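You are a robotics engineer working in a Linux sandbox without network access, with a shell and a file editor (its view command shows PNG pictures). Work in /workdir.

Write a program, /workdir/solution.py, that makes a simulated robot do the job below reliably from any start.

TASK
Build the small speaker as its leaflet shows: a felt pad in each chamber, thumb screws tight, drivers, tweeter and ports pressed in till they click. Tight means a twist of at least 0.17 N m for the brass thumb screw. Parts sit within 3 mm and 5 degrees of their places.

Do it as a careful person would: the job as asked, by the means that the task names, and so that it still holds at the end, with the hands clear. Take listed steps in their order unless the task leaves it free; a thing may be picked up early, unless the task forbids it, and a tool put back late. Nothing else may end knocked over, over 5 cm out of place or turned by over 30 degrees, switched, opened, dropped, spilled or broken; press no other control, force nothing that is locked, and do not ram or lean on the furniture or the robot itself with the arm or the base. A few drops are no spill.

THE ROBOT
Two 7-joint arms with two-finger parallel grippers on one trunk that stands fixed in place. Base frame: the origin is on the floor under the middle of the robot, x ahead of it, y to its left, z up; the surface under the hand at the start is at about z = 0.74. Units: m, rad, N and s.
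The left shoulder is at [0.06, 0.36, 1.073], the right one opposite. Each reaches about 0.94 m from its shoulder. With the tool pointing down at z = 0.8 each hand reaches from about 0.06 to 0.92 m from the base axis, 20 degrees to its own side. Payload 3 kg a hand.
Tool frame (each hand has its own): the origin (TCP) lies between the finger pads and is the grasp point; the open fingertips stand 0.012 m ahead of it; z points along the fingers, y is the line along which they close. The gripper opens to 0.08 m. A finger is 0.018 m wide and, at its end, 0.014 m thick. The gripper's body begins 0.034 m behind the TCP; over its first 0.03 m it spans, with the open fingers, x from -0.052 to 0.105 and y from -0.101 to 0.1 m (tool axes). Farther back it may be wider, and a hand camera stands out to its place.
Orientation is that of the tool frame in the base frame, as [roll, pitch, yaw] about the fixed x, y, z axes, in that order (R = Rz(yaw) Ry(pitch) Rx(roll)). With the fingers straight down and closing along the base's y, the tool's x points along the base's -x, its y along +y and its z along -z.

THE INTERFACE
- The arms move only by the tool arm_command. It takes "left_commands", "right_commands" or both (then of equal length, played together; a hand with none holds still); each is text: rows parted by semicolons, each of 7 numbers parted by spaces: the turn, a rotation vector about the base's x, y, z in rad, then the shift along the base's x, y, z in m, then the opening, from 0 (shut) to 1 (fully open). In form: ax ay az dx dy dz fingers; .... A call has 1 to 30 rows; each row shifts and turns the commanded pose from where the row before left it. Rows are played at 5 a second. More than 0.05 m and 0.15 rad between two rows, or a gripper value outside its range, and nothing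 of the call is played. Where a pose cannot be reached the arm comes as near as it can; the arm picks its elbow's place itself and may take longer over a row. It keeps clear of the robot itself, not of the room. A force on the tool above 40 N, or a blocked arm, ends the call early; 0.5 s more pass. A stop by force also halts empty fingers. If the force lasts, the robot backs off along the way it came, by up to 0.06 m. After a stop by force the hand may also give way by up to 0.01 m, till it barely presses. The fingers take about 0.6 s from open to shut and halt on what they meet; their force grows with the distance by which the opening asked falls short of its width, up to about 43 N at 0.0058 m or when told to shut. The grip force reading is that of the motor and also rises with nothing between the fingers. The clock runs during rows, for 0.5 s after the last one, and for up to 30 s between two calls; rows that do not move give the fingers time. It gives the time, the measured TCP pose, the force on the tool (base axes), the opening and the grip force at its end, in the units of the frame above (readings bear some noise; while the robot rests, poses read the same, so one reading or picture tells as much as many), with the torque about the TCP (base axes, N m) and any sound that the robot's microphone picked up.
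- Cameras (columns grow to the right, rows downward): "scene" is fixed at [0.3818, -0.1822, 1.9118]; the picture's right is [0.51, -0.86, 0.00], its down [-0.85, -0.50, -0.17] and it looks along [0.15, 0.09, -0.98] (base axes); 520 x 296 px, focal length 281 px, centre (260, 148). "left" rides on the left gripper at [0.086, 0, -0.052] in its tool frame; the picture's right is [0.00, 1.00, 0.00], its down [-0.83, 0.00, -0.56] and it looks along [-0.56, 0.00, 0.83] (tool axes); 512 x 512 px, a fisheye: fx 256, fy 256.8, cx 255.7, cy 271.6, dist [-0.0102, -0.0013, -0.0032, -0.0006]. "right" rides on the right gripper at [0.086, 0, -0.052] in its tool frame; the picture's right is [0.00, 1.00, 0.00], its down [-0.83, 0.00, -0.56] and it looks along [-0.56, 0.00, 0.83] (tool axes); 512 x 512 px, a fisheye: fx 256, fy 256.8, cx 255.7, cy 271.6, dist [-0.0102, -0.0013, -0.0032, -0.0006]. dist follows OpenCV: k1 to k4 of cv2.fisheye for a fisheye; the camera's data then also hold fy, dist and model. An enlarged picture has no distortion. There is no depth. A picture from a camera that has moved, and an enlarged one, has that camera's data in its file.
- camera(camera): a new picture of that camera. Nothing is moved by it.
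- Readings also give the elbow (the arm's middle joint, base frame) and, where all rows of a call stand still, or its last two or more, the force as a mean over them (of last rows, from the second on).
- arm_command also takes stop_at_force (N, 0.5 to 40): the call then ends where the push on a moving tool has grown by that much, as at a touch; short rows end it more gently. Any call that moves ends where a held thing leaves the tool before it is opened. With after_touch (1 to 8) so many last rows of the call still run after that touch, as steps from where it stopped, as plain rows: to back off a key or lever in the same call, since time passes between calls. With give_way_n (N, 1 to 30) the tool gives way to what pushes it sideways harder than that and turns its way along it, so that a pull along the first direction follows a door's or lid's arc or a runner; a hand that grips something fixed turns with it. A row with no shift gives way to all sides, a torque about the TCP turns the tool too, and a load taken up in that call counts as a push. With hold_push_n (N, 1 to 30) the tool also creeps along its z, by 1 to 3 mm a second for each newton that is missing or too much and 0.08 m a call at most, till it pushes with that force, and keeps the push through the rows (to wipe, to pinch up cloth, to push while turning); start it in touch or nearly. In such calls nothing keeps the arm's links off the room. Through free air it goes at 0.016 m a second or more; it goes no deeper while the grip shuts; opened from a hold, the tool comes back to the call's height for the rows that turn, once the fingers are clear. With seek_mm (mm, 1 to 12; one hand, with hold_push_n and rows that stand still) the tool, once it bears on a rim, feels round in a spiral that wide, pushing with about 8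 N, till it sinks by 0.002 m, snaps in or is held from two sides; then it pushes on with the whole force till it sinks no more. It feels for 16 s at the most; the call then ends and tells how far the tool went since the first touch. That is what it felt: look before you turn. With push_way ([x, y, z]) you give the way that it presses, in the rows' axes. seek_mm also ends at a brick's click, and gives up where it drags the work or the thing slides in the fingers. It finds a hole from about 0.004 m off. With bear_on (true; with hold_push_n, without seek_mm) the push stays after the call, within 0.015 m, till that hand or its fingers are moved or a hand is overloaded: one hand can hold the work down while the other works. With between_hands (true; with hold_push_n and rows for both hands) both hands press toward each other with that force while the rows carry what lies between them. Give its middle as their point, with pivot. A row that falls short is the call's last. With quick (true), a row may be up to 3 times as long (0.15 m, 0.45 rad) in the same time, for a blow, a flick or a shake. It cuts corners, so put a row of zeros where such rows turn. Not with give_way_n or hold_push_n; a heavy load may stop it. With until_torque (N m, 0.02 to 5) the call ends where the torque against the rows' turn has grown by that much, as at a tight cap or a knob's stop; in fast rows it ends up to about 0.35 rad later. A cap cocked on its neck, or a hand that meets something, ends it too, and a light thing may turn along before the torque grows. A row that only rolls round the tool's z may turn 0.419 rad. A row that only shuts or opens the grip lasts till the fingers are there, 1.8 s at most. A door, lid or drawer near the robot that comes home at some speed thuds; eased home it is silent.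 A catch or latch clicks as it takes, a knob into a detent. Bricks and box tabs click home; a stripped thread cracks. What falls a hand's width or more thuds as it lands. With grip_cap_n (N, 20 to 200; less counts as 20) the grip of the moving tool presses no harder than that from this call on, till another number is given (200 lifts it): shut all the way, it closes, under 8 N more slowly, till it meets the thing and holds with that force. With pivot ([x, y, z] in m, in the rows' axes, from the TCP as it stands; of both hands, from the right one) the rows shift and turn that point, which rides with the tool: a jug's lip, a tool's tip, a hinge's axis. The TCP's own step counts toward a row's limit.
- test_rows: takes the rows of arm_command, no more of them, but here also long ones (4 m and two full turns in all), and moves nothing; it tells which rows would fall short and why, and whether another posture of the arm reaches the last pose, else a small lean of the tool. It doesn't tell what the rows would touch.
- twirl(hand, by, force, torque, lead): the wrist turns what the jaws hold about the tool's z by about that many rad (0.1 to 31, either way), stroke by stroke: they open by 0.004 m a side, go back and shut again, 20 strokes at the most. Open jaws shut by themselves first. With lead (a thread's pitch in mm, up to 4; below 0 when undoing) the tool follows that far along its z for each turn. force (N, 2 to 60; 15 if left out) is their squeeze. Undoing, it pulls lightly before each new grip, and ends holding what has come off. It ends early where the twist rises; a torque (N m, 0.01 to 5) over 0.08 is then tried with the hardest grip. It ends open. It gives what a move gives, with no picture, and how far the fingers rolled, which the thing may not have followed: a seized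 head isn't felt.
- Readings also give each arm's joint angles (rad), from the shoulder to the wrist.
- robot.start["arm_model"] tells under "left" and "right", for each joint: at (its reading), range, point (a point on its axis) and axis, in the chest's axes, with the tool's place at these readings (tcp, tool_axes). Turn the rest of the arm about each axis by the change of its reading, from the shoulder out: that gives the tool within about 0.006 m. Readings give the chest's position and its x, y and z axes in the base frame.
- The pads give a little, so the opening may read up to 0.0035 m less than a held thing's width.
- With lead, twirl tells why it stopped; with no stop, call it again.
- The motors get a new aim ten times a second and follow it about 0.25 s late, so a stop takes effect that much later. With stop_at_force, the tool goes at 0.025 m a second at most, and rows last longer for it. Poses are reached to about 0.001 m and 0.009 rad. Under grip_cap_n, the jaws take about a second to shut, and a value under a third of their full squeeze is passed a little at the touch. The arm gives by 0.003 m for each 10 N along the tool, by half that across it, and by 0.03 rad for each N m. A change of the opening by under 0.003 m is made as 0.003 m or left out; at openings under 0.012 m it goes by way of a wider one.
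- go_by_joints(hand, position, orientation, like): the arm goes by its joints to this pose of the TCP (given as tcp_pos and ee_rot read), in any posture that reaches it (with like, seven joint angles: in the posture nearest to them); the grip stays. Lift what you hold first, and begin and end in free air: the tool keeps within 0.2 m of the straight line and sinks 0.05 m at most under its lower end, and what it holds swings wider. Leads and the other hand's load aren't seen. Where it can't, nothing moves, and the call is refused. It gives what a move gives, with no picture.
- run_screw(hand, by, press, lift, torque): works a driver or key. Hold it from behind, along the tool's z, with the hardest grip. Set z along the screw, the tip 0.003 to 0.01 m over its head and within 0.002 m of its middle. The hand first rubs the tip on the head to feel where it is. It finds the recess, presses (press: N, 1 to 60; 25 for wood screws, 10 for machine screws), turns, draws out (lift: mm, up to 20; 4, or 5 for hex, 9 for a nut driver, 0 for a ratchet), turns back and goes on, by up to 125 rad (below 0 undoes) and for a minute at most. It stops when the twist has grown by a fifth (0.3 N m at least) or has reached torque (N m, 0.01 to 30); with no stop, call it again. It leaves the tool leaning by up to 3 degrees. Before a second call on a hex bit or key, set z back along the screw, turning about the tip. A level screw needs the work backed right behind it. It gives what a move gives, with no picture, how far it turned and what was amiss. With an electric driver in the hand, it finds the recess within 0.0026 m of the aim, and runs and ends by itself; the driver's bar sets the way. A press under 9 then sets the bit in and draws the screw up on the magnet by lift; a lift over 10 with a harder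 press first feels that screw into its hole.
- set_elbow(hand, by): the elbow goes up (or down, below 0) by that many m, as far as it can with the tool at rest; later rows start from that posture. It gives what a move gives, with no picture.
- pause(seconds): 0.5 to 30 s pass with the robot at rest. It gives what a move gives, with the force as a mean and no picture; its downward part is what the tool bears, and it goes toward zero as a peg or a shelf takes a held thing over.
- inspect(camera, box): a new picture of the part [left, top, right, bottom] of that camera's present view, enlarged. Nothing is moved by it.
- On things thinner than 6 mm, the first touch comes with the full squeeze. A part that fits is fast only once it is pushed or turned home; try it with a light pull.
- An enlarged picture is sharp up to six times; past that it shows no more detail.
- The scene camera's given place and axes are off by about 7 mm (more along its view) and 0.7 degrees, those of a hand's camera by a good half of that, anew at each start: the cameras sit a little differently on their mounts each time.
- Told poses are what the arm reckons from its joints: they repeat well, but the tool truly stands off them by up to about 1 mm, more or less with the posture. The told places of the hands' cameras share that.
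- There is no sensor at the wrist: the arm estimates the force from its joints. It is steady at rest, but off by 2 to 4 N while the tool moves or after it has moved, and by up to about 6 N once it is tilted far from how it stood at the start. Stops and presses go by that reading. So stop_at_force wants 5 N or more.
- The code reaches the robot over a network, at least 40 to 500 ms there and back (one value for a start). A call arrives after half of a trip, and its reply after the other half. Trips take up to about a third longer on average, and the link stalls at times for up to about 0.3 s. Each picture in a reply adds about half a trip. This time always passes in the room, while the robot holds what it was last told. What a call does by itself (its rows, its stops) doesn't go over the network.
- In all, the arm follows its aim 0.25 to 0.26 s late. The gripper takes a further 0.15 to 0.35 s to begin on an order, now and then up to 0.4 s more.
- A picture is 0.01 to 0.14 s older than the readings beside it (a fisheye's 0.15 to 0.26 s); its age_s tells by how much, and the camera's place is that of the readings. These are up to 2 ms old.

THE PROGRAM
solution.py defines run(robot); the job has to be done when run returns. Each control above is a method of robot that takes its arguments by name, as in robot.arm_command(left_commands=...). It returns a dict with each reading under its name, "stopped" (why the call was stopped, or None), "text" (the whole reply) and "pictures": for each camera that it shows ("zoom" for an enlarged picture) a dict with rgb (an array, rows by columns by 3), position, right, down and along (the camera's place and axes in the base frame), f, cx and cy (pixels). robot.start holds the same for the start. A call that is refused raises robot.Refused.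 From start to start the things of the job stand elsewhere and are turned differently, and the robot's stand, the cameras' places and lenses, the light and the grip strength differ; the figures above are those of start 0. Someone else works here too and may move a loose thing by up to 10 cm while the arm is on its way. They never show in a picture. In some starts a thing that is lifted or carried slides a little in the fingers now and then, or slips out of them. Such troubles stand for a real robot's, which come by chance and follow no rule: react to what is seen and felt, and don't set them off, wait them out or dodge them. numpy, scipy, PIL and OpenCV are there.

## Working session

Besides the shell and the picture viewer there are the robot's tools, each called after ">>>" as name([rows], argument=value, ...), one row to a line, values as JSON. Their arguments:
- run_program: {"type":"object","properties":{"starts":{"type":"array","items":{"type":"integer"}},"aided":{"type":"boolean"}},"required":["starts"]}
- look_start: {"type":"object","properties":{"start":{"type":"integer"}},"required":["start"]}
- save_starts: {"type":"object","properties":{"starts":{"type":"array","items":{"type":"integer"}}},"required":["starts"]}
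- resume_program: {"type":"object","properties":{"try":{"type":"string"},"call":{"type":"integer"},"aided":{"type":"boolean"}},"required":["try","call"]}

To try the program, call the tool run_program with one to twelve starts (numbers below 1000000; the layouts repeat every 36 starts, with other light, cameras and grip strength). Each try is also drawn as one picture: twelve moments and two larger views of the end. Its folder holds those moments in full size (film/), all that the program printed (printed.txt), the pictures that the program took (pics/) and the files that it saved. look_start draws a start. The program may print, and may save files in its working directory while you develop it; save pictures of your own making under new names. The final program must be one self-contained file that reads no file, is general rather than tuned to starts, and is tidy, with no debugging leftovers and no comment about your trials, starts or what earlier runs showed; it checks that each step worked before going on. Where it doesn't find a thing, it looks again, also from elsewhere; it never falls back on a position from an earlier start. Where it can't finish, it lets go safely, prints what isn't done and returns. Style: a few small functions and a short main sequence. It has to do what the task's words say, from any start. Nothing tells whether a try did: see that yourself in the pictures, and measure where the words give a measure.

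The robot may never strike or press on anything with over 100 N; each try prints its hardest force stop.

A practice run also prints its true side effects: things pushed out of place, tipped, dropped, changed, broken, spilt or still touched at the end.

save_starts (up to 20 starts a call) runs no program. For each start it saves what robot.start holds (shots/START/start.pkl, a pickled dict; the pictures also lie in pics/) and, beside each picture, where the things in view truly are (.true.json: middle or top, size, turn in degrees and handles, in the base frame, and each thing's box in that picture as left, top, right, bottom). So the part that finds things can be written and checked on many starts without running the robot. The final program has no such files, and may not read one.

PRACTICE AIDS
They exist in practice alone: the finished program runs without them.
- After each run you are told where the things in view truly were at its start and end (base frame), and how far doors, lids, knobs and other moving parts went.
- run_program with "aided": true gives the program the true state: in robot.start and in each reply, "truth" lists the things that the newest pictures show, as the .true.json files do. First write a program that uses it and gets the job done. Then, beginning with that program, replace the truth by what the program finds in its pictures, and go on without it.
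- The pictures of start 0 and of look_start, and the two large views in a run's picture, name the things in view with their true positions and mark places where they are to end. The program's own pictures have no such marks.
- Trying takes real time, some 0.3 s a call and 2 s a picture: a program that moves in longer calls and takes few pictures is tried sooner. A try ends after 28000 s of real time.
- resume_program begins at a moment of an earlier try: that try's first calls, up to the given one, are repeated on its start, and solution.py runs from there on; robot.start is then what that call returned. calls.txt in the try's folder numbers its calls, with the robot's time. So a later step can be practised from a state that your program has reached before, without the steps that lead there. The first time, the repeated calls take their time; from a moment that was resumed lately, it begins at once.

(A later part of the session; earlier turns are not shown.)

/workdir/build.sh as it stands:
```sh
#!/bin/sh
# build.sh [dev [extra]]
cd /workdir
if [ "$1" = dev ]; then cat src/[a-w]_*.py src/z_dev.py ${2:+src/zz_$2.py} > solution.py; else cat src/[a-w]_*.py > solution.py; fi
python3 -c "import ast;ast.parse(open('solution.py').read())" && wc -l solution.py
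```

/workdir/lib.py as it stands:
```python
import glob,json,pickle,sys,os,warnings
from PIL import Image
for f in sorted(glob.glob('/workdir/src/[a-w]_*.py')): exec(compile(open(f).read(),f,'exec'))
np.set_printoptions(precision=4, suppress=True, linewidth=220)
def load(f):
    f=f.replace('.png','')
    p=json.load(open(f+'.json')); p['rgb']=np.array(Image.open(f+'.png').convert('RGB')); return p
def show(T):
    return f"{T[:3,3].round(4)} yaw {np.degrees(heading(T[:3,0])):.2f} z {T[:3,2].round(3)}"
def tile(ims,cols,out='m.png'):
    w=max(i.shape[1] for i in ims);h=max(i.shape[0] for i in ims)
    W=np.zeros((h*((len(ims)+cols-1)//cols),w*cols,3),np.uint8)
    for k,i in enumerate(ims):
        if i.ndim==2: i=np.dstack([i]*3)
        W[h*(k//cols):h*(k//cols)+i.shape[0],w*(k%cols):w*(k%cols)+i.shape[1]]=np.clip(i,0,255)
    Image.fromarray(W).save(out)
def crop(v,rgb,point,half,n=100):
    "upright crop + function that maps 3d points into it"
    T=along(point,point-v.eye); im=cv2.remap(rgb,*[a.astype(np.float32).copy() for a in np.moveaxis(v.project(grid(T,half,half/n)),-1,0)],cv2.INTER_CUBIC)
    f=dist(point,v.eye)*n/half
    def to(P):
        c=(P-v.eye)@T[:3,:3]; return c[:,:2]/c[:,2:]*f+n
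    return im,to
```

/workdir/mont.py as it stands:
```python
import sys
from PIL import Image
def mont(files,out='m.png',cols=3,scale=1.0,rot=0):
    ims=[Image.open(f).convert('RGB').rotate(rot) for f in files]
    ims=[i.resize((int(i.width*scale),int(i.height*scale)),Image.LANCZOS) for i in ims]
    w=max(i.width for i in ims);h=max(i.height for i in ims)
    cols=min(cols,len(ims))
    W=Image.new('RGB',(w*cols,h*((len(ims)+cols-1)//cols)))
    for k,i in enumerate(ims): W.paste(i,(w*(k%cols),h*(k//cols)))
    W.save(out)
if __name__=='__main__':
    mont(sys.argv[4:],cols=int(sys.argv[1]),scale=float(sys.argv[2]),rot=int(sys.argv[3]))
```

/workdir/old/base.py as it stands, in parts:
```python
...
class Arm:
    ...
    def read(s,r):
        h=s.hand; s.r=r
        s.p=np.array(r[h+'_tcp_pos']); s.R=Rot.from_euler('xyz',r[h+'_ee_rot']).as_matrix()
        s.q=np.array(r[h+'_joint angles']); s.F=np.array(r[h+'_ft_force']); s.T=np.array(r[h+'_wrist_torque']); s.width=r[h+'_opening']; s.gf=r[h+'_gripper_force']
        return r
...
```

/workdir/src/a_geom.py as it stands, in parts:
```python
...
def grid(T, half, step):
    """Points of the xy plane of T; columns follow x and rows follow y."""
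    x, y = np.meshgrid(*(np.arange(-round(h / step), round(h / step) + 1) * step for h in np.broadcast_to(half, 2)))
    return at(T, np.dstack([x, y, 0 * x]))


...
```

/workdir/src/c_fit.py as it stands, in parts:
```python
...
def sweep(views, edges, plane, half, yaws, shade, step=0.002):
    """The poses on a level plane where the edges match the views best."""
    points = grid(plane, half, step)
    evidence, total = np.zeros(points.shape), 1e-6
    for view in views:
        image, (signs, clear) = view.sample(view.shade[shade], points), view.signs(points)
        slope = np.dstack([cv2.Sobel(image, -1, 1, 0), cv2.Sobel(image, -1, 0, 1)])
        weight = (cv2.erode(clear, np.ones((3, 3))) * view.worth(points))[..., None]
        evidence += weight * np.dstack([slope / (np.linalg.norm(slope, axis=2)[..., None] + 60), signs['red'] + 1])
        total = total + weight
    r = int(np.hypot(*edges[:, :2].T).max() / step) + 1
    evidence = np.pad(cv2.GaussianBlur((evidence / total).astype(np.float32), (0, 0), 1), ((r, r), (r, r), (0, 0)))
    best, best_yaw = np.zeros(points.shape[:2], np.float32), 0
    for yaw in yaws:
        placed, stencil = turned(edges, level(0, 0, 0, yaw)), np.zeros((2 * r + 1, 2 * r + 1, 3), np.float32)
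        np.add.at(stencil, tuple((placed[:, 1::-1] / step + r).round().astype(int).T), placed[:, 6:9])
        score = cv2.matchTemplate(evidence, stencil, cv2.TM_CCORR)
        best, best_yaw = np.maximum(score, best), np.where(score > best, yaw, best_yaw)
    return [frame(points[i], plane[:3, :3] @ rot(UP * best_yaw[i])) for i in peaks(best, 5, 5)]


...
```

```bash
cd /workdir; python3 - <<'E'
p='src/c_fit.py'; s=open(p).read()
s=s.replace("""    points = grid(plane, half, step)
    evidence, total = np.zeros(points.shape), 1e-6""","""    r = int(np.hypot(*edges[:, :2].T).max() / step) + 1
    points = grid(plane, np.add(half, r * step), step)
    evidence, total = np.zeros(points.shape), 1e-6""")
s=s.replace("""    r = int(np.hypot(*edges[:, :2].T).max() / step) + 1
    evidence = np.pad(cv2.GaussianBlur((evidence / total).astype(np.float32), (0, 0), 1), ((r, r), (r, r), (0, 0)))
""","""    evidence, points = cv2.GaussianBlur((evidence / total).astype(np.float32), (0, 0), 1), points[r:-r, r:-r]
""")
open(p,'w').write(s)
E
python3 t21.py
```

```text
survey [0.488 0.106 0.84 ] yaw 177.89 z [0. 0. 1.]
survey [0.488 0.064 0.84 ] yaw 178.83 z [0. 0. 1.]
survey [0.526 0.106 0.84 ] yaw 177.89 z [0. 0. 1.]
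survey [0.49 0.16 0.84] yaw 178.83 z [0. 0. 1.]
survey [0.452 0.108 0.84 ] yaw 178.83 z [0. 0. 1.]
[0.49  0.104 0.84 ] yaw 177.89 z [0. 0. 1.]
[0.456 0.106 0.84 ] yaw 177.89 z [0. 0. 1.]
[0.406 0.196 0.84 ] yaw 88.00 z [0. 0. 1.]
[0.394 0.02  0.84 ] yaw 85.16 z [0. 0. 1.]
[0.572 0.014 0.84 ] yaw 87.05 z [0. 0. 1.]
-0.012 0.9953083109919572 [0.4903 0.105  0.84  ] yaw 178.18 z [0. 0. 1.] [ 0.0028  0.0022 -0.002   0.0007 -0.0066 -0.0039]
-0.006 0.9946380697050938 [0.4903 0.105  0.84  ] yaw 178.18 z [0. 0. 1.] [ 0.0028  0.0022 -0.002   0.0007 -0.0066 -0.0039]
0 0.9953083109919572 [0.4903 0.105  0.84  ] yaw 178.18 z [0. 0. 1.] [ 0.0028  0.0022 -0.002   0.0007 -0.0066 -0.0039]
0.006 0.9946380697050938 [0.4903 0.105  0.84  ] yaw 178.18 z [0. 0. 1.] [ 0.0028  0.0022 -0.002   0.0007 -0.0066 -0.0039]
```

```bash
cd /workdir; ./build.sh dev learn; git add -A src build.sh lib.py >/dev/null; git commit -qm wip
```

```text
1442 solution.py
bash: git: command not found
bash: git: command not found
```

>>> run_program(starts=[3,5,8,10,11,12], aided=true)

```text
start 3: the program ran to its end; ended at 88 s after 26 calls; force stops 0; side effects: none; picture: runs/014_start3/film.png
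truly, at the start (base frame, m): small speaker cabinet middle [0.507, 0.142, 0.79], turned 2.0 degrees; window brace middle [0.496, 0.369, 0.787], turned -118.0 degrees; window brace middle [0.542, 0.345, 0.787], turned -118.0 degrees; felt pad middle [0.7, 0.407, 0.75], turned -94.0 degrees; felt pad middle [0.735, 0.249, 0.75], turned 15.0 degrees; felt pad middle [0.802, 0.343, 0.75], turned 17.0 degrees; small baffle middle [0.754, 0.03, 0.768], turned -89.0 degrees; brass thumb screw middle [0.56, -0.052, 0.751], turned 157.0 degrees; brass thumb screw middle [0.407, -0.019, 0.751], turned -68.0 degrees; brass thumb screw middle [0.619, -0.094, 0.751], turned 104.0 degrees; brass thumb screw middle [0.795, -0.16, 0.751], turned -167.0 degrees; cone driver middle [0.41, -0.144, 0.762], turned 72.0 degrees; cone driver middle [0.469, -0.401, 0.762], turned -87.0 degrees; dome tweeter middle [0.568, -0.314, 0.753], turned 51.0 degrees; port tube middle [0.642, -0.017, 0.755], turned -22.0 degrees; port tube middle [0.862, -0.214, 0.755], turned 3.0 degrees
truly, at the end (base frame, m): small speaker cabinet middle [0.507, 0.142, 0.79], turned 2.0 degrees; window brace middle [0.496, 0.369, 0.787], turned -118.0 degrees; window brace middle [0.542, 0.345, 0.787], turned -118.0 degrees; felt pad middle [0.7, 0.407, 0.75], turned -94.0 degrees; felt pad middle [0.735, 0.249, 0.75], turned 15.0 degrees; felt pad middle [0.802, 0.343, 0.75], turned 17.0 degrees; small baffle middle [0.754, 0.03, 0.768], turned -89.0 degrees; brass thumb screw middle [0.56, -0.052, 0.751], turned 157.0 degrees; brass thumb screw middle [0.407, -0.019, 0.751], turned -68.0 degrees; brass thumb screw middle [0.619, -0.094, 0.751], turned 104.0 degrees; brass thumb screw middle [0.795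, -0.16, 0.751], turned -167.0 degrees; cone driver middle [0.41, -0.144, 0.762], turned 72.0 degrees; cone driver middle [0.469, -0.401, 0.762], turned -87.0 degrees; dome tweeter middle [0.568, -0.314, 0.753], turned 51.0 degrees; port tube middle [0.642, -0.017, 0.755], turned -22.0 degrees; port tube middle [0.862, -0.214, 0.755], turned 3.0 degrees
ion.py", line 927, in look_from
    travel(bench, arm, T)
    ~~~~~~^^^^^^^^^^^^^^^
  File "solution.py", line 896, in travel
    park(bench, bench.other(arm))
    ~~~~^^^^^^^^^^^^^^^^^^^^^^^^^
  File "solution.py", line 913, in park
    travel(bench, arm, arm.home, alone=False)
    ~~~~~~^^^^^^^^^^^^^^^^^^^^^^^^^^^^^^^^^^^
  File "solution.py", line 908, in travel
    arm.move(poses[0], *poses, poses[-1], goal)
    ~~~~~~~~^^^^^^^^^^^^^^^^^^^^^^^^^^^^^^^^^^^
  File "solution.py", line 656, in move
    raise Mishap(f'the {self.side} arm fell short')
<run_path>.Mishap: the right arm fell short

start 5: the program ran to its end; ended at 102 s after 28 calls; force stops 0; side effects: none; picture: runs/014_start5/film.png
truly, at the start (base frame, m): small speaker cabinet middle [0.429, 0.011, 0.79], turned 4.0 degrees; window brace middle [0.577, 0.366, 0.787], turned -96.0 degrees; window brace middle [0.629, 0.36, 0.787], turned -96.0 degrees; felt pad middle [0.812, 0.397, 0.75], turned 178.0 degrees; felt pad middle [0.49, 0.17, 0.75], turned -88.0 degrees; felt pad middle [0.756, 0.289, 0.75], turned 147.0 degrees; small baffle middle [0.728, 0.076, 0.768], turned -84.0 degrees; brass thumb screw middle [0.843, -0.222, 0.751], turned 18.0 degrees; brass thumb screw middle [0.384, -0.373, 0.751], turned 111.0 degrees; brass thumb screw middle [0.645, -0.333, 0.751], turned -83.0 degrees; brass thumb screw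 middle [0.79, -0.138, 0.751], turned -63.0 degrees; cone driver middle [0.486, -0.253, 0.762], turned 139.0 degrees; cone driver middle [0.614, -0.141, 0.762], turned 74.0 degrees; dome tweeter middle [0.564, -0.435, 0.753], turned -87.0 degrees; port tube middle [0.743, -0.438, 0.755], turned -76.0 degrees; port tube middle [0.712, -0.139, 0.755], turned -16.0 degrees
truly, at the end (base frame, m): small speaker cabinet middle [0.429, 0.011, 0.79], turned 4.0 degrees; window brace middle [0.577, 0.366, 0.787], turned -96.0 degrees; window brace middle [0.629, 0.36, 0.787], turned -96.0 degrees; felt pad middle [0.812, 0.397, 0.75], turned 178.0 degrees; felt pad middle [0.49, 0.17, 0.75], turned -88.0 degrees; felt pad middle [0.756, 0.289, 0.75], turned 147.0 degrees; small baffle middle [0.728, 0.076, 0.768], turned -84.0 degrees; brass thumb screw middle [0.843, -0.222, 0.751], turned 18.0 degrees; brass thumb screw middle [0.384, -0.373, 0.751], turned 111.0 degrees; brass thumb screw middle [0.645, -0.333, 0.751], turned -83.0 degrees; brass thumb screw middle [0.79, -0.138, 0.751], turned -63.0 degrees; cone driver middle [0.486, -0.253, 0.762], turned 139.0 degrees; cone driver middle [0.614, -0.141, 0.762], turned 74.0 degrees; dome tweeter middle [0.564, -0.435, 0.753], turned -87.0 degrees; port tube middle [0.743, -0.438, 0.755], turned -76.0 degrees; port tube middle [0.712, -0.139, 0.755], turned -16.0 degrees
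ion.py", line 927, in look_from
    travel(bench, arm, T)
    ~~~~~~^^^^^^^^^^^^^^^
  File "solution.py", line 896, in travel
    park(bench, bench.other(arm))
    ~~~~^^^^^^^^^^^^^^^^^^^^^^^^^
  File "solution.py", line 913, in park
    travel(bench, arm, arm.home, alone=False)
    ~~~~~~^^^^^^^^^^^^^^^^^^^^^^^^^^^^^^^^^^^
  File "solution.py", line 908, in travel
    arm.move(poses[0], *poses, poses[-1], goal)
    ~~~~~~~~^^^^^^^^^^^^^^^^^^^^^^^^^^^^^^^^^^^
  File "solution.py", line 656, in move
    raise Mishap(f'the {self.side} arm fell short')
<run_path>.Mishap: the right arm fell short

start 8: the program ran to its end; ended at 107 s after 35 calls; force stops 0; side effects: none; picture: runs/014_start8/film.png
truly, at the start (base frame, m): small speaker cabinet middle [0.49, 0.104, 0.79], turned -2.0 degrees; window brace middle [0.415, 0.315, 0.787], turned -85.0 degrees; window brace middle [0.467, 0.319, 0.787], turned -85.0 degrees; felt pad middle [0.725, 0.213, 0.75], turned 117.0 degrees; felt pad middle [0.633, 0.381, 0.75], turned -107.0 degrees; felt pad middle [0.798, 0.351, 0.75], turned 86.0 degrees; small baffle middle [0.747, 0.0, 0.768], turned -95.0 degrees; brass thumb screw middle [0.882, -0.328, 0.751], turned -31.0 degrees; brass thumb screw middle [0.506, -0.009, 0.751], turned 40.0 degrees; brass thumb screw middle [0.57, -0.335, 0.751], turned -179.0 degrees; brass thumb screw middle [0.501, -0.093, 0.751], turned 159.0 degrees; cone driver middle [0.428, -0.091, 0.762], turned -90.0 degrees; cone driver middle [0.384, -0.297, 0.762], turned -129.0 degrees; dome tweeter middle [0.543, -0.467, 0.753], turned -23.0 degrees; port tube middle [0.564, -0.131, 0.755], turned -133.0 degrees; port tube middle [0.798, -0.249, 0.754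], turned -12.0 degrees
truly, at the end (base frame, m): small speaker cabinet middle [0.49, 0.104, 0.79], turned -2.0 degrees; window brace middle [0.415, 0.315, 0.787], turned -85.0 degrees; window brace middle [0.467, 0.319, 0.787], turned -85.0 degrees; felt pad middle [0.725, 0.213, 0.75], turned 117.0 degrees; felt pad middle [0.633, 0.381, 0.75], turned -107.0 degrees; felt pad middle [0.798, 0.351, 0.75], turned 86.0 degrees; small baffle middle [0.747, 0.0, 0.768], turned -95.0 degrees; brass thumb screw middle [0.882, -0.328, 0.751], turned -31.0 degrees; brass thumb screw middle [0.506, -0.009, 0.751], turned 40.0 degrees; brass thumb screw middle [0.57, -0.335, 0.751], turned -179.0 degrees; brass thumb screw middle [0.501, -0.093, 0.751], turned 159.0 degrees; cone driver middle [0.428, -0.091, 0.762], turned -90.0 degrees; cone driver middle [0.384, -0.297, 0.762], turned -129.0 degrees; dome tweeter middle [0.543, -0.467, 0.753], turned -23.0 degrees; port tube middle [0.564, -0.131, 0.755], turned -133.0 degrees; port tube middle [0.798, -0.249, 0.754], turned -12.0 degrees

start 10: the program ran to its end; ended at 46 s after 19 calls; force stops 0; side effects: none; picture: runs/014_start10/film.png
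truly, at the start (base frame, m): small speaker cabinet middle [0.442, 0.009, 0.79], turned -169.0 degrees; window brace middle [0.466, 0.223, 0.787], turned -93.0 degrees; window brace middle [0.518, 0.22, 0.787], turned -93.0 degrees; felt pad middle [0.766, 0.122, 0.75], turned 13.0 degrees; felt pad middle [0.908, 0.222, 0.75], turned -53.0 degrees; felt pad middle [0.771, 0.21, 0.75], turned -150.0 degrees; small baffle middle [0.741, -0.083, 0.768], turned -86.0 degrees; brass thumb screw middle [0.857, -0.413, 0.751], turned -126.0 degrees; brass thumb screw middle [0.532, -0.448, 0.751], turned 77.0 degrees; brass thumb screw middle [0.591, -0.151, 0.751], turned 17.0 degrees; brass thumb screw middle [0.578, -0.461, 0.751], turned 2.0 degrees; cone driver middle [0.616, -0.363, 0.762], turned 143.0 degrees; cone driver middle [0.425, -0.353, 0.762], turned -145.0 degrees; dome tweeter middle [0.566, -0.227, 0.753], turned 16.0 degrees; port tube middle [0.665, -0.518, 0.755], turned -36.0 degrees; port tube middle [0.795, -0.464, 0.755], turned -32.0 degrees
truly, at the end (base frame, m): small speaker cabinet middle [0.442, 0.009, 0.79], turned -169.0 degrees; window brace middle [0.466, 0.223, 0.787], turned -93.0 degrees; window brace middle [0.518, 0.22, 0.787], turned -93.0 degrees; felt pad middle [0.766, 0.122, 0.75], turned 13.0 degrees; felt pad middle [0.908, 0.222, 0.75], turned -53.0 degrees; felt pad middle [0.771, 0.21, 0.75], turned -150.0 degrees; small baffle middle [0.741, -0.083, 0.768], turned -86.0 degrees; brass thumb screw middle [0.857, -0.413, 0.751], turned -126.0 degrees; brass thumb screw middle [0.532, -0.448, 0.751], turned 77.0 degrees; brass thumb screw middle [0.591, -0.151, 0.751], turned 17.0 degrees; brass thumb screw middle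 [0.578, -0.461, 0.751], turned 2.0 degrees; cone driver middle [0.616, -0.363, 0.762], turned 143.0 degrees; cone driver middle [0.425, -0.353, 0.762], turned -145.0 degrees; dome tweeter middle [0.566, -0.227, 0.753], turned 16.0 degrees; port tube middle [0.665, -0.518, 0.755], turned -36.0 degrees; port tube middle [0.795, -0.464, 0.755], turned -32.0 degrees
ench(bench)
    ~~~~~~~~~~~^^^^^^^
  File "solution.py", line 1390, in g
    try: r = fn(*a, **k)
             ~~^^^^^^^^^
  File "solution.py", line 983, in learn_bench
    leaflet, = best_found(LEAFLET, find(LEAFLET, bench.masked(views), level(0.88, 0, TABLE), 0.15))
               ~~~~~~~~~~^^^^^^^^^^^^^^^^^^^^^^^^^^^^^^^^^^^^^^^^^^^^^^^^^^^^^^^^^^^^^^^^^^^^^^^^^^
  File "solution.py", line 1390, in g
    try: r = fn(*a, **k)
             ~~^^^^^^^^^
  File "solution.py", line 974, in best_found
    raise Mishap(f'the {kind.name} was not found')
<run_path>.Mishap: the leaflet was not found

start 11: the program ran to its end; ended at 96 s after 28 calls; force stops 0; side effects: none; picture: runs/014_start11/film.png
truly, at the start (base frame, m): small speaker cabinet middle [0.442, 0.048, 0.79], turned -179.0 degrees; window brace middle [0.436, 0.236, 0.787], turned -120.0 degrees; window brace middle [0.481, 0.211, 0.787], turned -120.0 degrees; felt pad middle [0.73, 0.287, 0.75], turned -96.0 degrees; felt pad middle [0.632, 0.415, 0.75], turned -153.0 degrees; felt pad middle [0.748, 0.417, 0.75], turned -164.0 degrees; small baffle middle [0.73, 0.04, 0.768], turned -78.0 degrees; brass thumb screw middle [0.583, -0.264, 0.751], turned -55.0 degrees; brass thumb screw middle [0.712, -0.446, 0.751], turned 171.0 degrees; brass thumb screw middle [0.387, -0.196, 0.751], turned 28.0 degrees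; brass thumb screw middle [0.522, -0.233, 0.751], turned -90.0 degrees; cone driver middle [0.578, -0.157, 0.762], turned -100.0 degrees; cone driver middle [0.44, -0.363, 0.762], turned 94.0 degrees; dome tweeter middle [0.592, -0.438, 0.753], turned -121.0 degrees; port tube middle [0.825, -0.34, 0.755], turned -47.0 degrees; port tube middle [0.917, -0.223, 0.755], turned 6.0 degrees
truly, at the end (base frame, m): small speaker cabinet middle [0.442, 0.048, 0.79], turned -179.0 degrees; window brace middle [0.436, 0.236, 0.787], turned -120.0 degrees; window brace middle [0.481, 0.211, 0.787], turned -120.0 degrees; felt pad middle [0.73, 0.287, 0.75], turned -96.0 degrees; felt pad middle [0.632, 0.415, 0.75], turned -153.0 degrees; felt pad middle [0.748, 0.417, 0.75], turned -164.0 degrees; small baffle middle [0.73, 0.04, 0.768], turned -78.0 degrees; brass thumb screw middle [0.583, -0.264, 0.751], turned -55.0 degrees; brass thumb screw middle [0.712, -0.446, 0.751], turned 171.0 degrees; brass thumb screw middle [0.387, -0.196, 0.751], turned 28.0 degrees; brass thumb screw middle [0.522, -0.233, 0.751], turned -90.0 degrees; cone driver middle [0.578, -0.157, 0.762], turned -100.0 degrees; cone driver middle [0.44, -0.363, 0.762], turned 94.0 degrees; dome tweeter middle [0.592, -0.438, 0.753], turned -121.0 degrees; port tube middle [0.825, -0.34, 0.755], turned -47.0 degrees; port tube middle [0.917, -0.223, 0.755], turned 6.0 degrees
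ion.py", line 927, in look_from
    travel(bench, arm, T)
    ~~~~~~^^^^^^^^^^^^^^^
  File "solution.py", line 896, in travel
    park(bench, bench.other(arm))
    ~~~~^^^^^^^^^^^^^^^^^^^^^^^^^
  File "solution.py", line 913, in park
    travel(bench, arm, arm.home, alone=False)
    ~~~~~~^^^^^^^^^^^^^^^^^^^^^^^^^^^^^^^^^^^
  File "solution.py", line 908, in travel
    arm.move(poses[0], *poses, poses[-1], goal)
    ~~~~~~~~^^^^^^^^^^^^^^^^^^^^^^^^^^^^^^^^^^^
  File "solution.py", line 656, in move
    raise Mishap(f'the {self.side} arm fell short')
<run_path>.Mishap: the right arm fell short

start 12: the program ran to its end; ended at 127 s after 35 calls; force stops 0; side effects: none; picture: runs/014_start12/film.png
truly, at the start (base frame, m): small speaker cabinet middle [0.589, 0.039, 0.79], turned -90.0 degrees; window brace middle [0.539, 0.319, 0.787], turned -89.0 degrees; window brace middle [0.591, 0.32, 0.787], turned -89.0 degrees; felt pad middle [0.39, 0.27, 0.75], turned -46.0 degrees; felt pad middle [0.781, 0.372, 0.75], turned -97.0 degrees; felt pad middle [0.677, 0.284, 0.75], turned 49.0 degrees; small baffle middle [0.749, -0.001, 0.768], turned -86.0 degrees; brass thumb screw middle [0.563, -0.246, 0.751], turned -53.0 degrees; brass thumb screw middle [0.548, -0.449, 0.751], turned -33.0 degrees; brass thumb screw middle [0.42, -0.126, 0.751], turned 107.0 degrees; brass thumb screw middle [0.42, -0.322, 0.751], turned 99.0 degrees; cone driver middle [0.447, -0.03, 0.762], turned 123.0 degrees; cone driver middle [0.327, -0.226, 0.762], turned 126.0 degrees; dome tweeter middle [0.856, -0.355, 0.753], turned 155.0 degrees; port tube middle [0.938, -0.225, 0.755], turned 105.0 degrees; port tube middle [0.472, -0.399, 0.755],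 turned -146.0 degrees
truly, at the end (base frame, m): small speaker cabinet middle [0.589, 0.039, 0.79], turned -90.0 degrees; window brace middle [0.539, 0.319, 0.787], turned -89.0 degrees; window brace middle [0.591, 0.32, 0.787], turned -89.0 degrees; felt pad middle [0.39, 0.27, 0.75], turned -46.0 degrees; felt pad middle [0.781, 0.372, 0.75], turned -97.0 degrees; felt pad middle [0.677, 0.284, 0.75], turned 49.0 degrees; small baffle middle [0.749, -0.001, 0.768], turned -86.0 degrees; brass thumb screw middle [0.563, -0.246, 0.751], turned -53.0 degrees; brass thumb screw middle [0.548, -0.449, 0.751], turned -33.0 degrees; brass thumb screw middle [0.42, -0.126, 0.751], turned 107.0 degrees; brass thumb screw middle [0.42, -0.322, 0.751], turned 99.0 degrees; cone driver middle [0.447, -0.03, 0.762], turned 123.0 degrees; cone driver middle [0.327, -0.226, 0.762], turned 126.0 degrees; dome tweeter middle [0.856, -0.355, 0.753], turned 155.0 degrees; port tube middle [0.938, -0.225, 0.755], turned 105.0 degrees; port tube middle [0.472, -0.399, 0.755], turned -146.0 degrees
```

```bash
cd /workdir; for s in 3 5 11; do echo == $s; grep -v "camera\|^ *[~^]\|File" runs/014_start$s/log.txt | sed -n '12,24p' | cut -c1-330; done; for s in 8 10 12; do echo == $s; grep  "^[<>!]" runs/014_start$s/log.txt | cut -c1-400; done
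```

```text
== 3
> best_found leaflet [(0.55, '[0.8375 0.0406 0.7403] yaw 89.7 tilt 0')]
  #19 arm_c15 t60.3 R p[0.5099,0.1489,0.9699] F[1.7,0.2,2.2] w0.0799 q7 -0.358  
  #21 arm_c19 t65.5 R p[0.5188,0.1248,0.97] F[0.8,-1.7,1.0] w0.0799 q7 1.311  
  #23 arm_c30 t72.9 R p[0.5007,0.1223,0.9699] F[1.2,-0.6,0.5] w0.0799 q7 -1.92  
  #24 arm_c12 t75.9 R p[0.4941,0.1219,0.9695] F[1.6,-0.3,1.1] w0.0799 q7 -2.991  
< calibrate 5s right [-0.0033 -0.0033 -0.0045  0.0037  0.0018  0.0019] [0.5069 0.1421 0.84  ] yaw 2.1 tilt 0 [err [-0.1  0.1 -0. ] true tilt 0 yaw 2.0]
  #26 arm_c30 t87.5 R p[0.3773,-0.335,1.0614] F[0.6,0.1,1.1] w0.0799 q7 -0.853  
!! calibrate: the right arm fell short
Traceback (most recent call last):
== 5
  #18 arm_c16 t48.6 R p[0.4259,-0.0992,1.0483] F[0.5,-1.5,1.3] w0.0801 q7 0.569  
> best_found leaflet [(0.56, '[ 0.829  -0.0082  0.74  ] yaw 90.7 tilt 0'), (0.41, '[ 0.8305 -0.1247  0.7399] yaw 90.7 tilt 0')]
  #20 arm_c15 t70.1 R p[0.4332,0.0194,0.9705] F[0.7,-0.6,-0.3] w0.0801 q7 -0.419  
  #22 arm_c19 t76.0 R p[0.4412,-0.0043,0.9705] F[1.2,0.2,0.1] w0.0801 q7 1.325  
  #24 arm_c30 t84.0 R p[0.4224,-0.0071,0.9706] F[0.9,-0.4,0.8] w0.0801 q7 -2.093  
  #25 arm_c12 t87.3 R p[0.4161,-0.0079,0.9705] F[1.3,-0.9,0.3] w0.0801 q7 -3.234  
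< calibrate 5s right [ 0.0037  0.0032 -0.0028 -0.0032  0.0021  0.0006] [0.4278 0.0106 0.84  ] yaw 3.8 tilt 0 [err [-1.2 -0.4 -0. ] true tilt 0 yaw 4.0]
  #27 arm_c30 t99.7 R p[0.3648,-0.367,1.0646] F[0.1,0.4,0.2] w0.0801 q7 -0.698  
  #28 arm_c7 t102.0 R p[0.3571,-0.4203,1.0787] F[0.4,-1.7,-0.5] w0.0801 q7 -0.37  
!! calibrate: the right arm fell short
Traceback (most recent call last):
== 11
  #18 arm_c16 t43.9 R p[0.4255,-0.1,1.0476] F[0.9,-0.8,0.1] w0.08 q7 0.565  
> best_found leaflet [(0.9, '[0.8367 0.0458 0.74  ] yaw 90.0 tilt 0'), (0.45, '[ 0.8365 -0.1541  0.7399] yaw 89.9 tilt 0')]
  #20 arm_c15 t65.7 R p[0.4465,0.0652,0.9698] F[0.7,-0.6,0.8] w0.08 q7 -0.391  
  #22 arm_c19 t71.0 R p[0.456,0.0414,0.9702] F[1.1,0.9,-0.3] w0.08 q7 1.339  
  #24 arm_c30 t78.5 R p[0.4375,0.039,0.9699] F[1.2,0.4,-0.2] w0.08 q7 -2.04  
  #25 arm_c12 t81.5 R p[0.4312,0.0376,0.97] F[0.3,-0.1,-1.0] w0.08 q7 -3.171  
< calibrate 5s right [ 0.0029 -0.0013 -0.0009 -0.0057 -0.0004 -0.0008] [0.4415 0.0483 0.84  ] yaw 1.0 tilt 0 [err [-0.5  0.3 -0. ] true tilt 0 yaw -179.0]
  #27 arm_c30 t93.1 R p[0.3692,-0.3484,1.0614] F[1.3,0.2,0.5] w0.08 q7 -0.827  
  #28 arm_c8 t95.4 R p[0.357,-0.4199,1.0783] F[-0.7,0.8,-0.2] w0.08 q7 -0.443  
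!! calibrate: the right arm fell short
Traceback (most recent call last):
== 8
> survey 
> best_found leaflet [(0.85, '[0.8373 0.0383 0.7401] yaw 89.9 tilt 0'), (0.39, '[ 0.9348 -0.0902  0.74  ] yaw 89.9 tilt 0')]
< calibrate 5s right [ 0.003   0.0019 -0.002  -0.0004 -0.0074 -0.0034] [0.4903 0.1049 0.84  ] yaw 178.1 tilt 0 [err [0.3 0.9 0. ] true tilt 0 yaw -2.0]
< calibrate 5s left [-0.0029  0.0005 -0.0015  0.0022  0.0037  0.0017] [0.4882 0.1054 0.84  ] yaw 178.5 tilt 0 [err [-1.8  1.4  0. ] true tilt 0 yaw -2.0]
> best_found baffle [(0.87, '[ 0.7472 -0.0001  0.7731] yaw 84.7 tilt 0')]
> best_found brace [(0.61, '[0.4655 0.32   0.8231] yaw 95.6 tilt 0'), (0.59, '[0.4131 0.3151 0.8244] yaw 95.7 tilt 0'), (0.5, '[0.4662 0.3071 0.7454] yaw 95.1 tilt 90')]
< learn_bench 58s low [ 0.212 -0.558] blocks ['[ 0.7472 -0.0001  0.7611] yaw 84.7 tilt 0', '[0.4393 0.3175 0.767 ] yaw 95.6 tilt 0', '[ 0.7198 -0.2596  0.7646] yaw 90.0 tilt 0']
< search 12s felt pad 0.85 [0.631 0.382 0.76 ] t0 | 0.82 [0.724 0.214 0.76 ] t0 | 0.76 [0.796 0.352 0.76 ] t0 | 0.76 [ 0.922 -0.586  0.76 ] t0 | 0.74 [ 0.989 -0.585  0.76 ] t0 | 0.74 [ 0.912 -0.568  0.767] t90
< search 7s thumb screw 0.74 [ 0.868 -0.32   0.751] t90 | 0.71 [ 0.516 -0.099  0.751] t90 | 0.50 [ 0.493 -0.019  0.751] t90 | 0.43 [ 0.586 -0.335  0.751] t90 | 0.37 [ 0.421 -0.086  0.773] t144 | 0.32 [ 0.392 -0.3    0.776] t124
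< search 24s driver 0.74 [ 1.008 -0.579  0.772] t76 | 0.71 [ 1.008 -0.586  0.741] t180 | 0.68 [ 0.933 -0.579  0.772] t76 | 0.68 [ 0.384 -0.297  0.783] t0 | 0.67 [ 0.428 -0.091  0.783] t0 | 0.61 [0.634 0.385 0.724] t167
< search 23s tweeter 0.95 [ 0.543 -0.468  0.764] t0 | 0.75 [0.789 0.35  0.764] t0 | 0.74 [0.628 0.381 0.764] t0 | 0.73 [0.722 0.213 0.764] t0 | 0.70 [ 1.007 -0.572  0.765] t66 | 0.69 [ 0.909 -0.572  0.765] t66
< search 14s port 0.78 [ 0.55  -0.11   0.758] t83 | 0.77 [ 0.781 -0.268  0.758] t83 | 0.76 [ 0.204 -0.512  0.758] t83 | 0.69 [ 0.24  -0.57   0.791] t0 | 0.68 [0.745 0.001 0.775] t0 | 0.66 [0.828 0.192 0.791] t83
== 10
> survey 
> best_found leaflet [(0.4, '[ 0.8477 -0.056   0.7406] yaw 89.4 tilt 0'), (0.34, '[0.8369 0.1254 0.7402] yaw 89.6 tilt 0')]
!! best_found: the leaflet was not found
<run_path>.Mishap: the leaflet was not found
== 12
> survey 
> best_found leaflet [(0.66, '[0.8455 0.0336 0.7399] yaw 90.7 tilt 0'), (0.34, '[ 0.9433 -0.0533  0.74  ] yaw 91.2 tilt 0')]
< calibrate 5s right [-0.0006 -0.003  -0.0009 -0.0006  0.0026  0.0018] [0.5902 0.0388 0.84  ] yaw 89.5 tilt 0 [err [ 1.2 -0.2 -0. ] true tilt 0 yaw -90.0]
< calibrate 5s left [-0.0053 -0.0011 -0.0006  0.0083 -0.0005  0.0006] [0.5905 0.0373 0.84  ] yaw 90.1 tilt 0 [err [ 1.5 -1.7 -0. ] true tilt 0 yaw -90.0]
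> best_found baffle [(0.97, '[ 0.7504 -0.0029  0.7749] yaw 94.0 tilt 0')]
> best_found brace [(0.87, '[0.5916 0.3169 0.8244] yaw 91.1 tilt 0'), (0.81, '[0.5398 0.3158 0.8245] yaw 91.4 tilt 0'), (0.4, '[0.5383 0.2505 0.745 ] yaw 1.4 tilt 90')]
< learn_bench 59s low [ 0.214 -0.56 ] blocks ['[ 0.7504 -0.0029  0.7629] yaw 94.0 tilt 0', '[0.5657 0.3164 0.767 ] yaw 91.1 tilt 0', '[ 0.7202 -0.2618  0.7658] yaw 89.4 tilt 0']
< search 16s felt pad 0.87 [0.678 0.281 0.76 ] t0 | 0.84 [0.392 0.267 0.76 ] t0 | 0.79 [0.782 0.37  0.76 ] t0 | 0.66 [0.841 0.052 0.789] t0 | 0.32 [ 0.872 -0.363  0.747] t89 | 0.17 [ 0.868 -0.154  0.789] t0
< search 7s thumb screw 0.72 [ 0.425 -0.143  0.751] t90 | 0.62 [ 0.423 -0.34   0.751] t90 | 0.59 [ 0.534 -0.443  0.751] t90 | 0.42 [ 0.318 -0.229  0.789] t40 | 0.39 [ 0.554 -0.236  0.751] t90 | 0.39 [ 0.443 -0.026  0.777] t146
< search 23s driver 0.74 [ 1.01  -0.583  0.772] t76 | 0.72 [ 1.01  -0.591  0.741] t180 | 0.71 [ 0.942 -0.583  0.772] t76 | 0.63 [ 0.328 -0.228  0.783] t0 | 0.62 [0.843 0.058 0.776] t180 | 0.62 [0.683 0.284 0.724] t163
< search 28s tweeter 0.91 [ 0.858 -0.359  0.764] t0 | 0.75 [0.776 0.367 0.764] t0 | 0.74 [0.674 0.279 0.764] t0 | 0.73 [0.392 0.264 0.764] t0 | 0.69 [0.835 0.05  0.789] t0 | 0.53 [0.617 0.482 0.766] t75
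< search 14s port 0.72 [ 0.492 -0.388  0.758] t83 | 0.66 [ 0.749 -0.003  0.777] t0 | 0.65 [ 0.992 -0.582  0.74 ] t180 | 0.64 [0.836 0.056 0.775] t180 | 0.63 [0.677 0.258 0.758] t83 | 0.62 [ 0.927 -0.575  0.758] t83
```

```bash
cd /workdir; python3 - <<'E'
import json,glob
for s in range(18):
    tr=json.load(open(f'shots/{s}/pics/000_scene.true.json'))['things']
    print(s,[(t['name'],t['centre'],t['size'],t['yaw']) for t in tr if 'leaflet' in t['name']])
E
tail -5 runs/014_start5/calls.txt | cut -c1-300; ls runs/014_start10/pics; python3 mont.py 4 0.9 0 runs/014_start10/pics/0{06,09}_left.png runs/014_start10/pics/0{19,21}_right.png
```

```text
0 []
1 []
2 []
3 []
4 []
5 []
6 []
7 []
8 []
9 []
10 []
11 []
12 []
13 []
14 []
15 []
16 []
17 []
24 84.0 s arm_command
25 87.3 s arm_command
26 88.0 s camera
27 99.7 s arm_command
28 102.0 s arm_command
000_left.json
000_left.png
000_right.json
000_right.png
000_scene.json
000_scene.png
004_left.json
004_left.png
006_left.json
006_left.png
009_left.json
009_left.png
012_left.json
012_left.png
017_right.json
017_right.png
020_right.json
020_right.png
022_right.json
022_right.png
025_right.json
025_right.pngTraceback (most recent call last):
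  File "/workdir/mont.py", line 12, in <module>
    mont(sys.argv[4:],cols=int(sys.argv[1]),scale=float(sys.argv[2]),rot=int(sys.argv[3]))
    ~~~~^^^^^^^^^^^^^^^^^^^^^^^^^^^^^^^^^^^^^^^^^^^^^^^^^^^^^^^^^^^^^^^^^^^^^^^^^^^^^^^^^^
  File "/workdir/mont.py", line 4, in mont
    ims=[Image.open(f).convert('RGB').rotate(rot) for f in files]
         ~~~~~~~~~~^^^
    fp = builtins.open(filename, "rb")
FileNotFoundError: [Errno 2] No such file or directory: 'runs/014_start10/pics/019_right.png'
```

View /workdir/m.png

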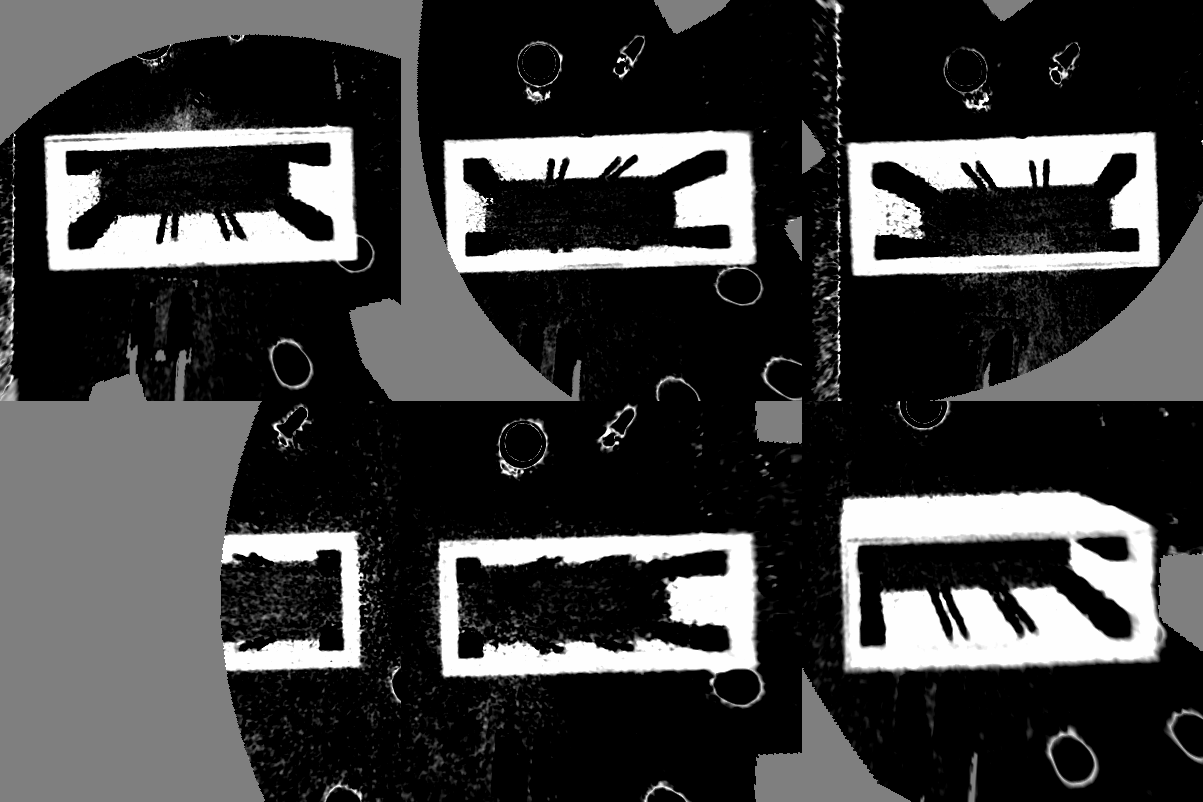

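```bash
cd /workdir; python3 mont.py 4 0.9 0 runs/014_start10/pics/0{06,09}_left.png runs/014_start10/pics/0{20,22}_right.png  runs/014_start3/pics/0{06,09}_left.png $(ls runs/014_start3/pics/*right.png | sed -n 3,4p); python3 - <<'E'
import pickle
for s in (8,12):
    st=pickle.load(open(f'/workdir/runs/014_start{s}/state_learn.pkl','rb'))
    for t in st['truth']:
        if not any(k in t['name'] for k in ('screw','felt','driver','tweeter','port','window brace')): print(s,t['name'],t['centre'],t['size'],t['yaw'],t.get('foot_top_z'))
E
```

```text
8 small speaker cabinet [0.49, 0.104, 0.79] [0.32, 0.14, 0.1] -2.0 [0.74, 0.84]
8 small baffle [0.747, 0.0, 0.768] [0.304, 0.124, 0.012] -95.0 [0.762, 0.774]
8 brace rack [0.441, 0.317, 0.753] [0.13, 0.1, 0.027] -85.0 [0.74, 0.767]
12 small speaker cabinet [0.589, 0.039, 0.79] [0.32, 0.14, 0.1] -90.0 [0.74, 0.84]
12 small baffle [0.749, -0.001, 0.768] [0.304, 0.124, 0.012] -86.0 [0.762, 0.774]
```

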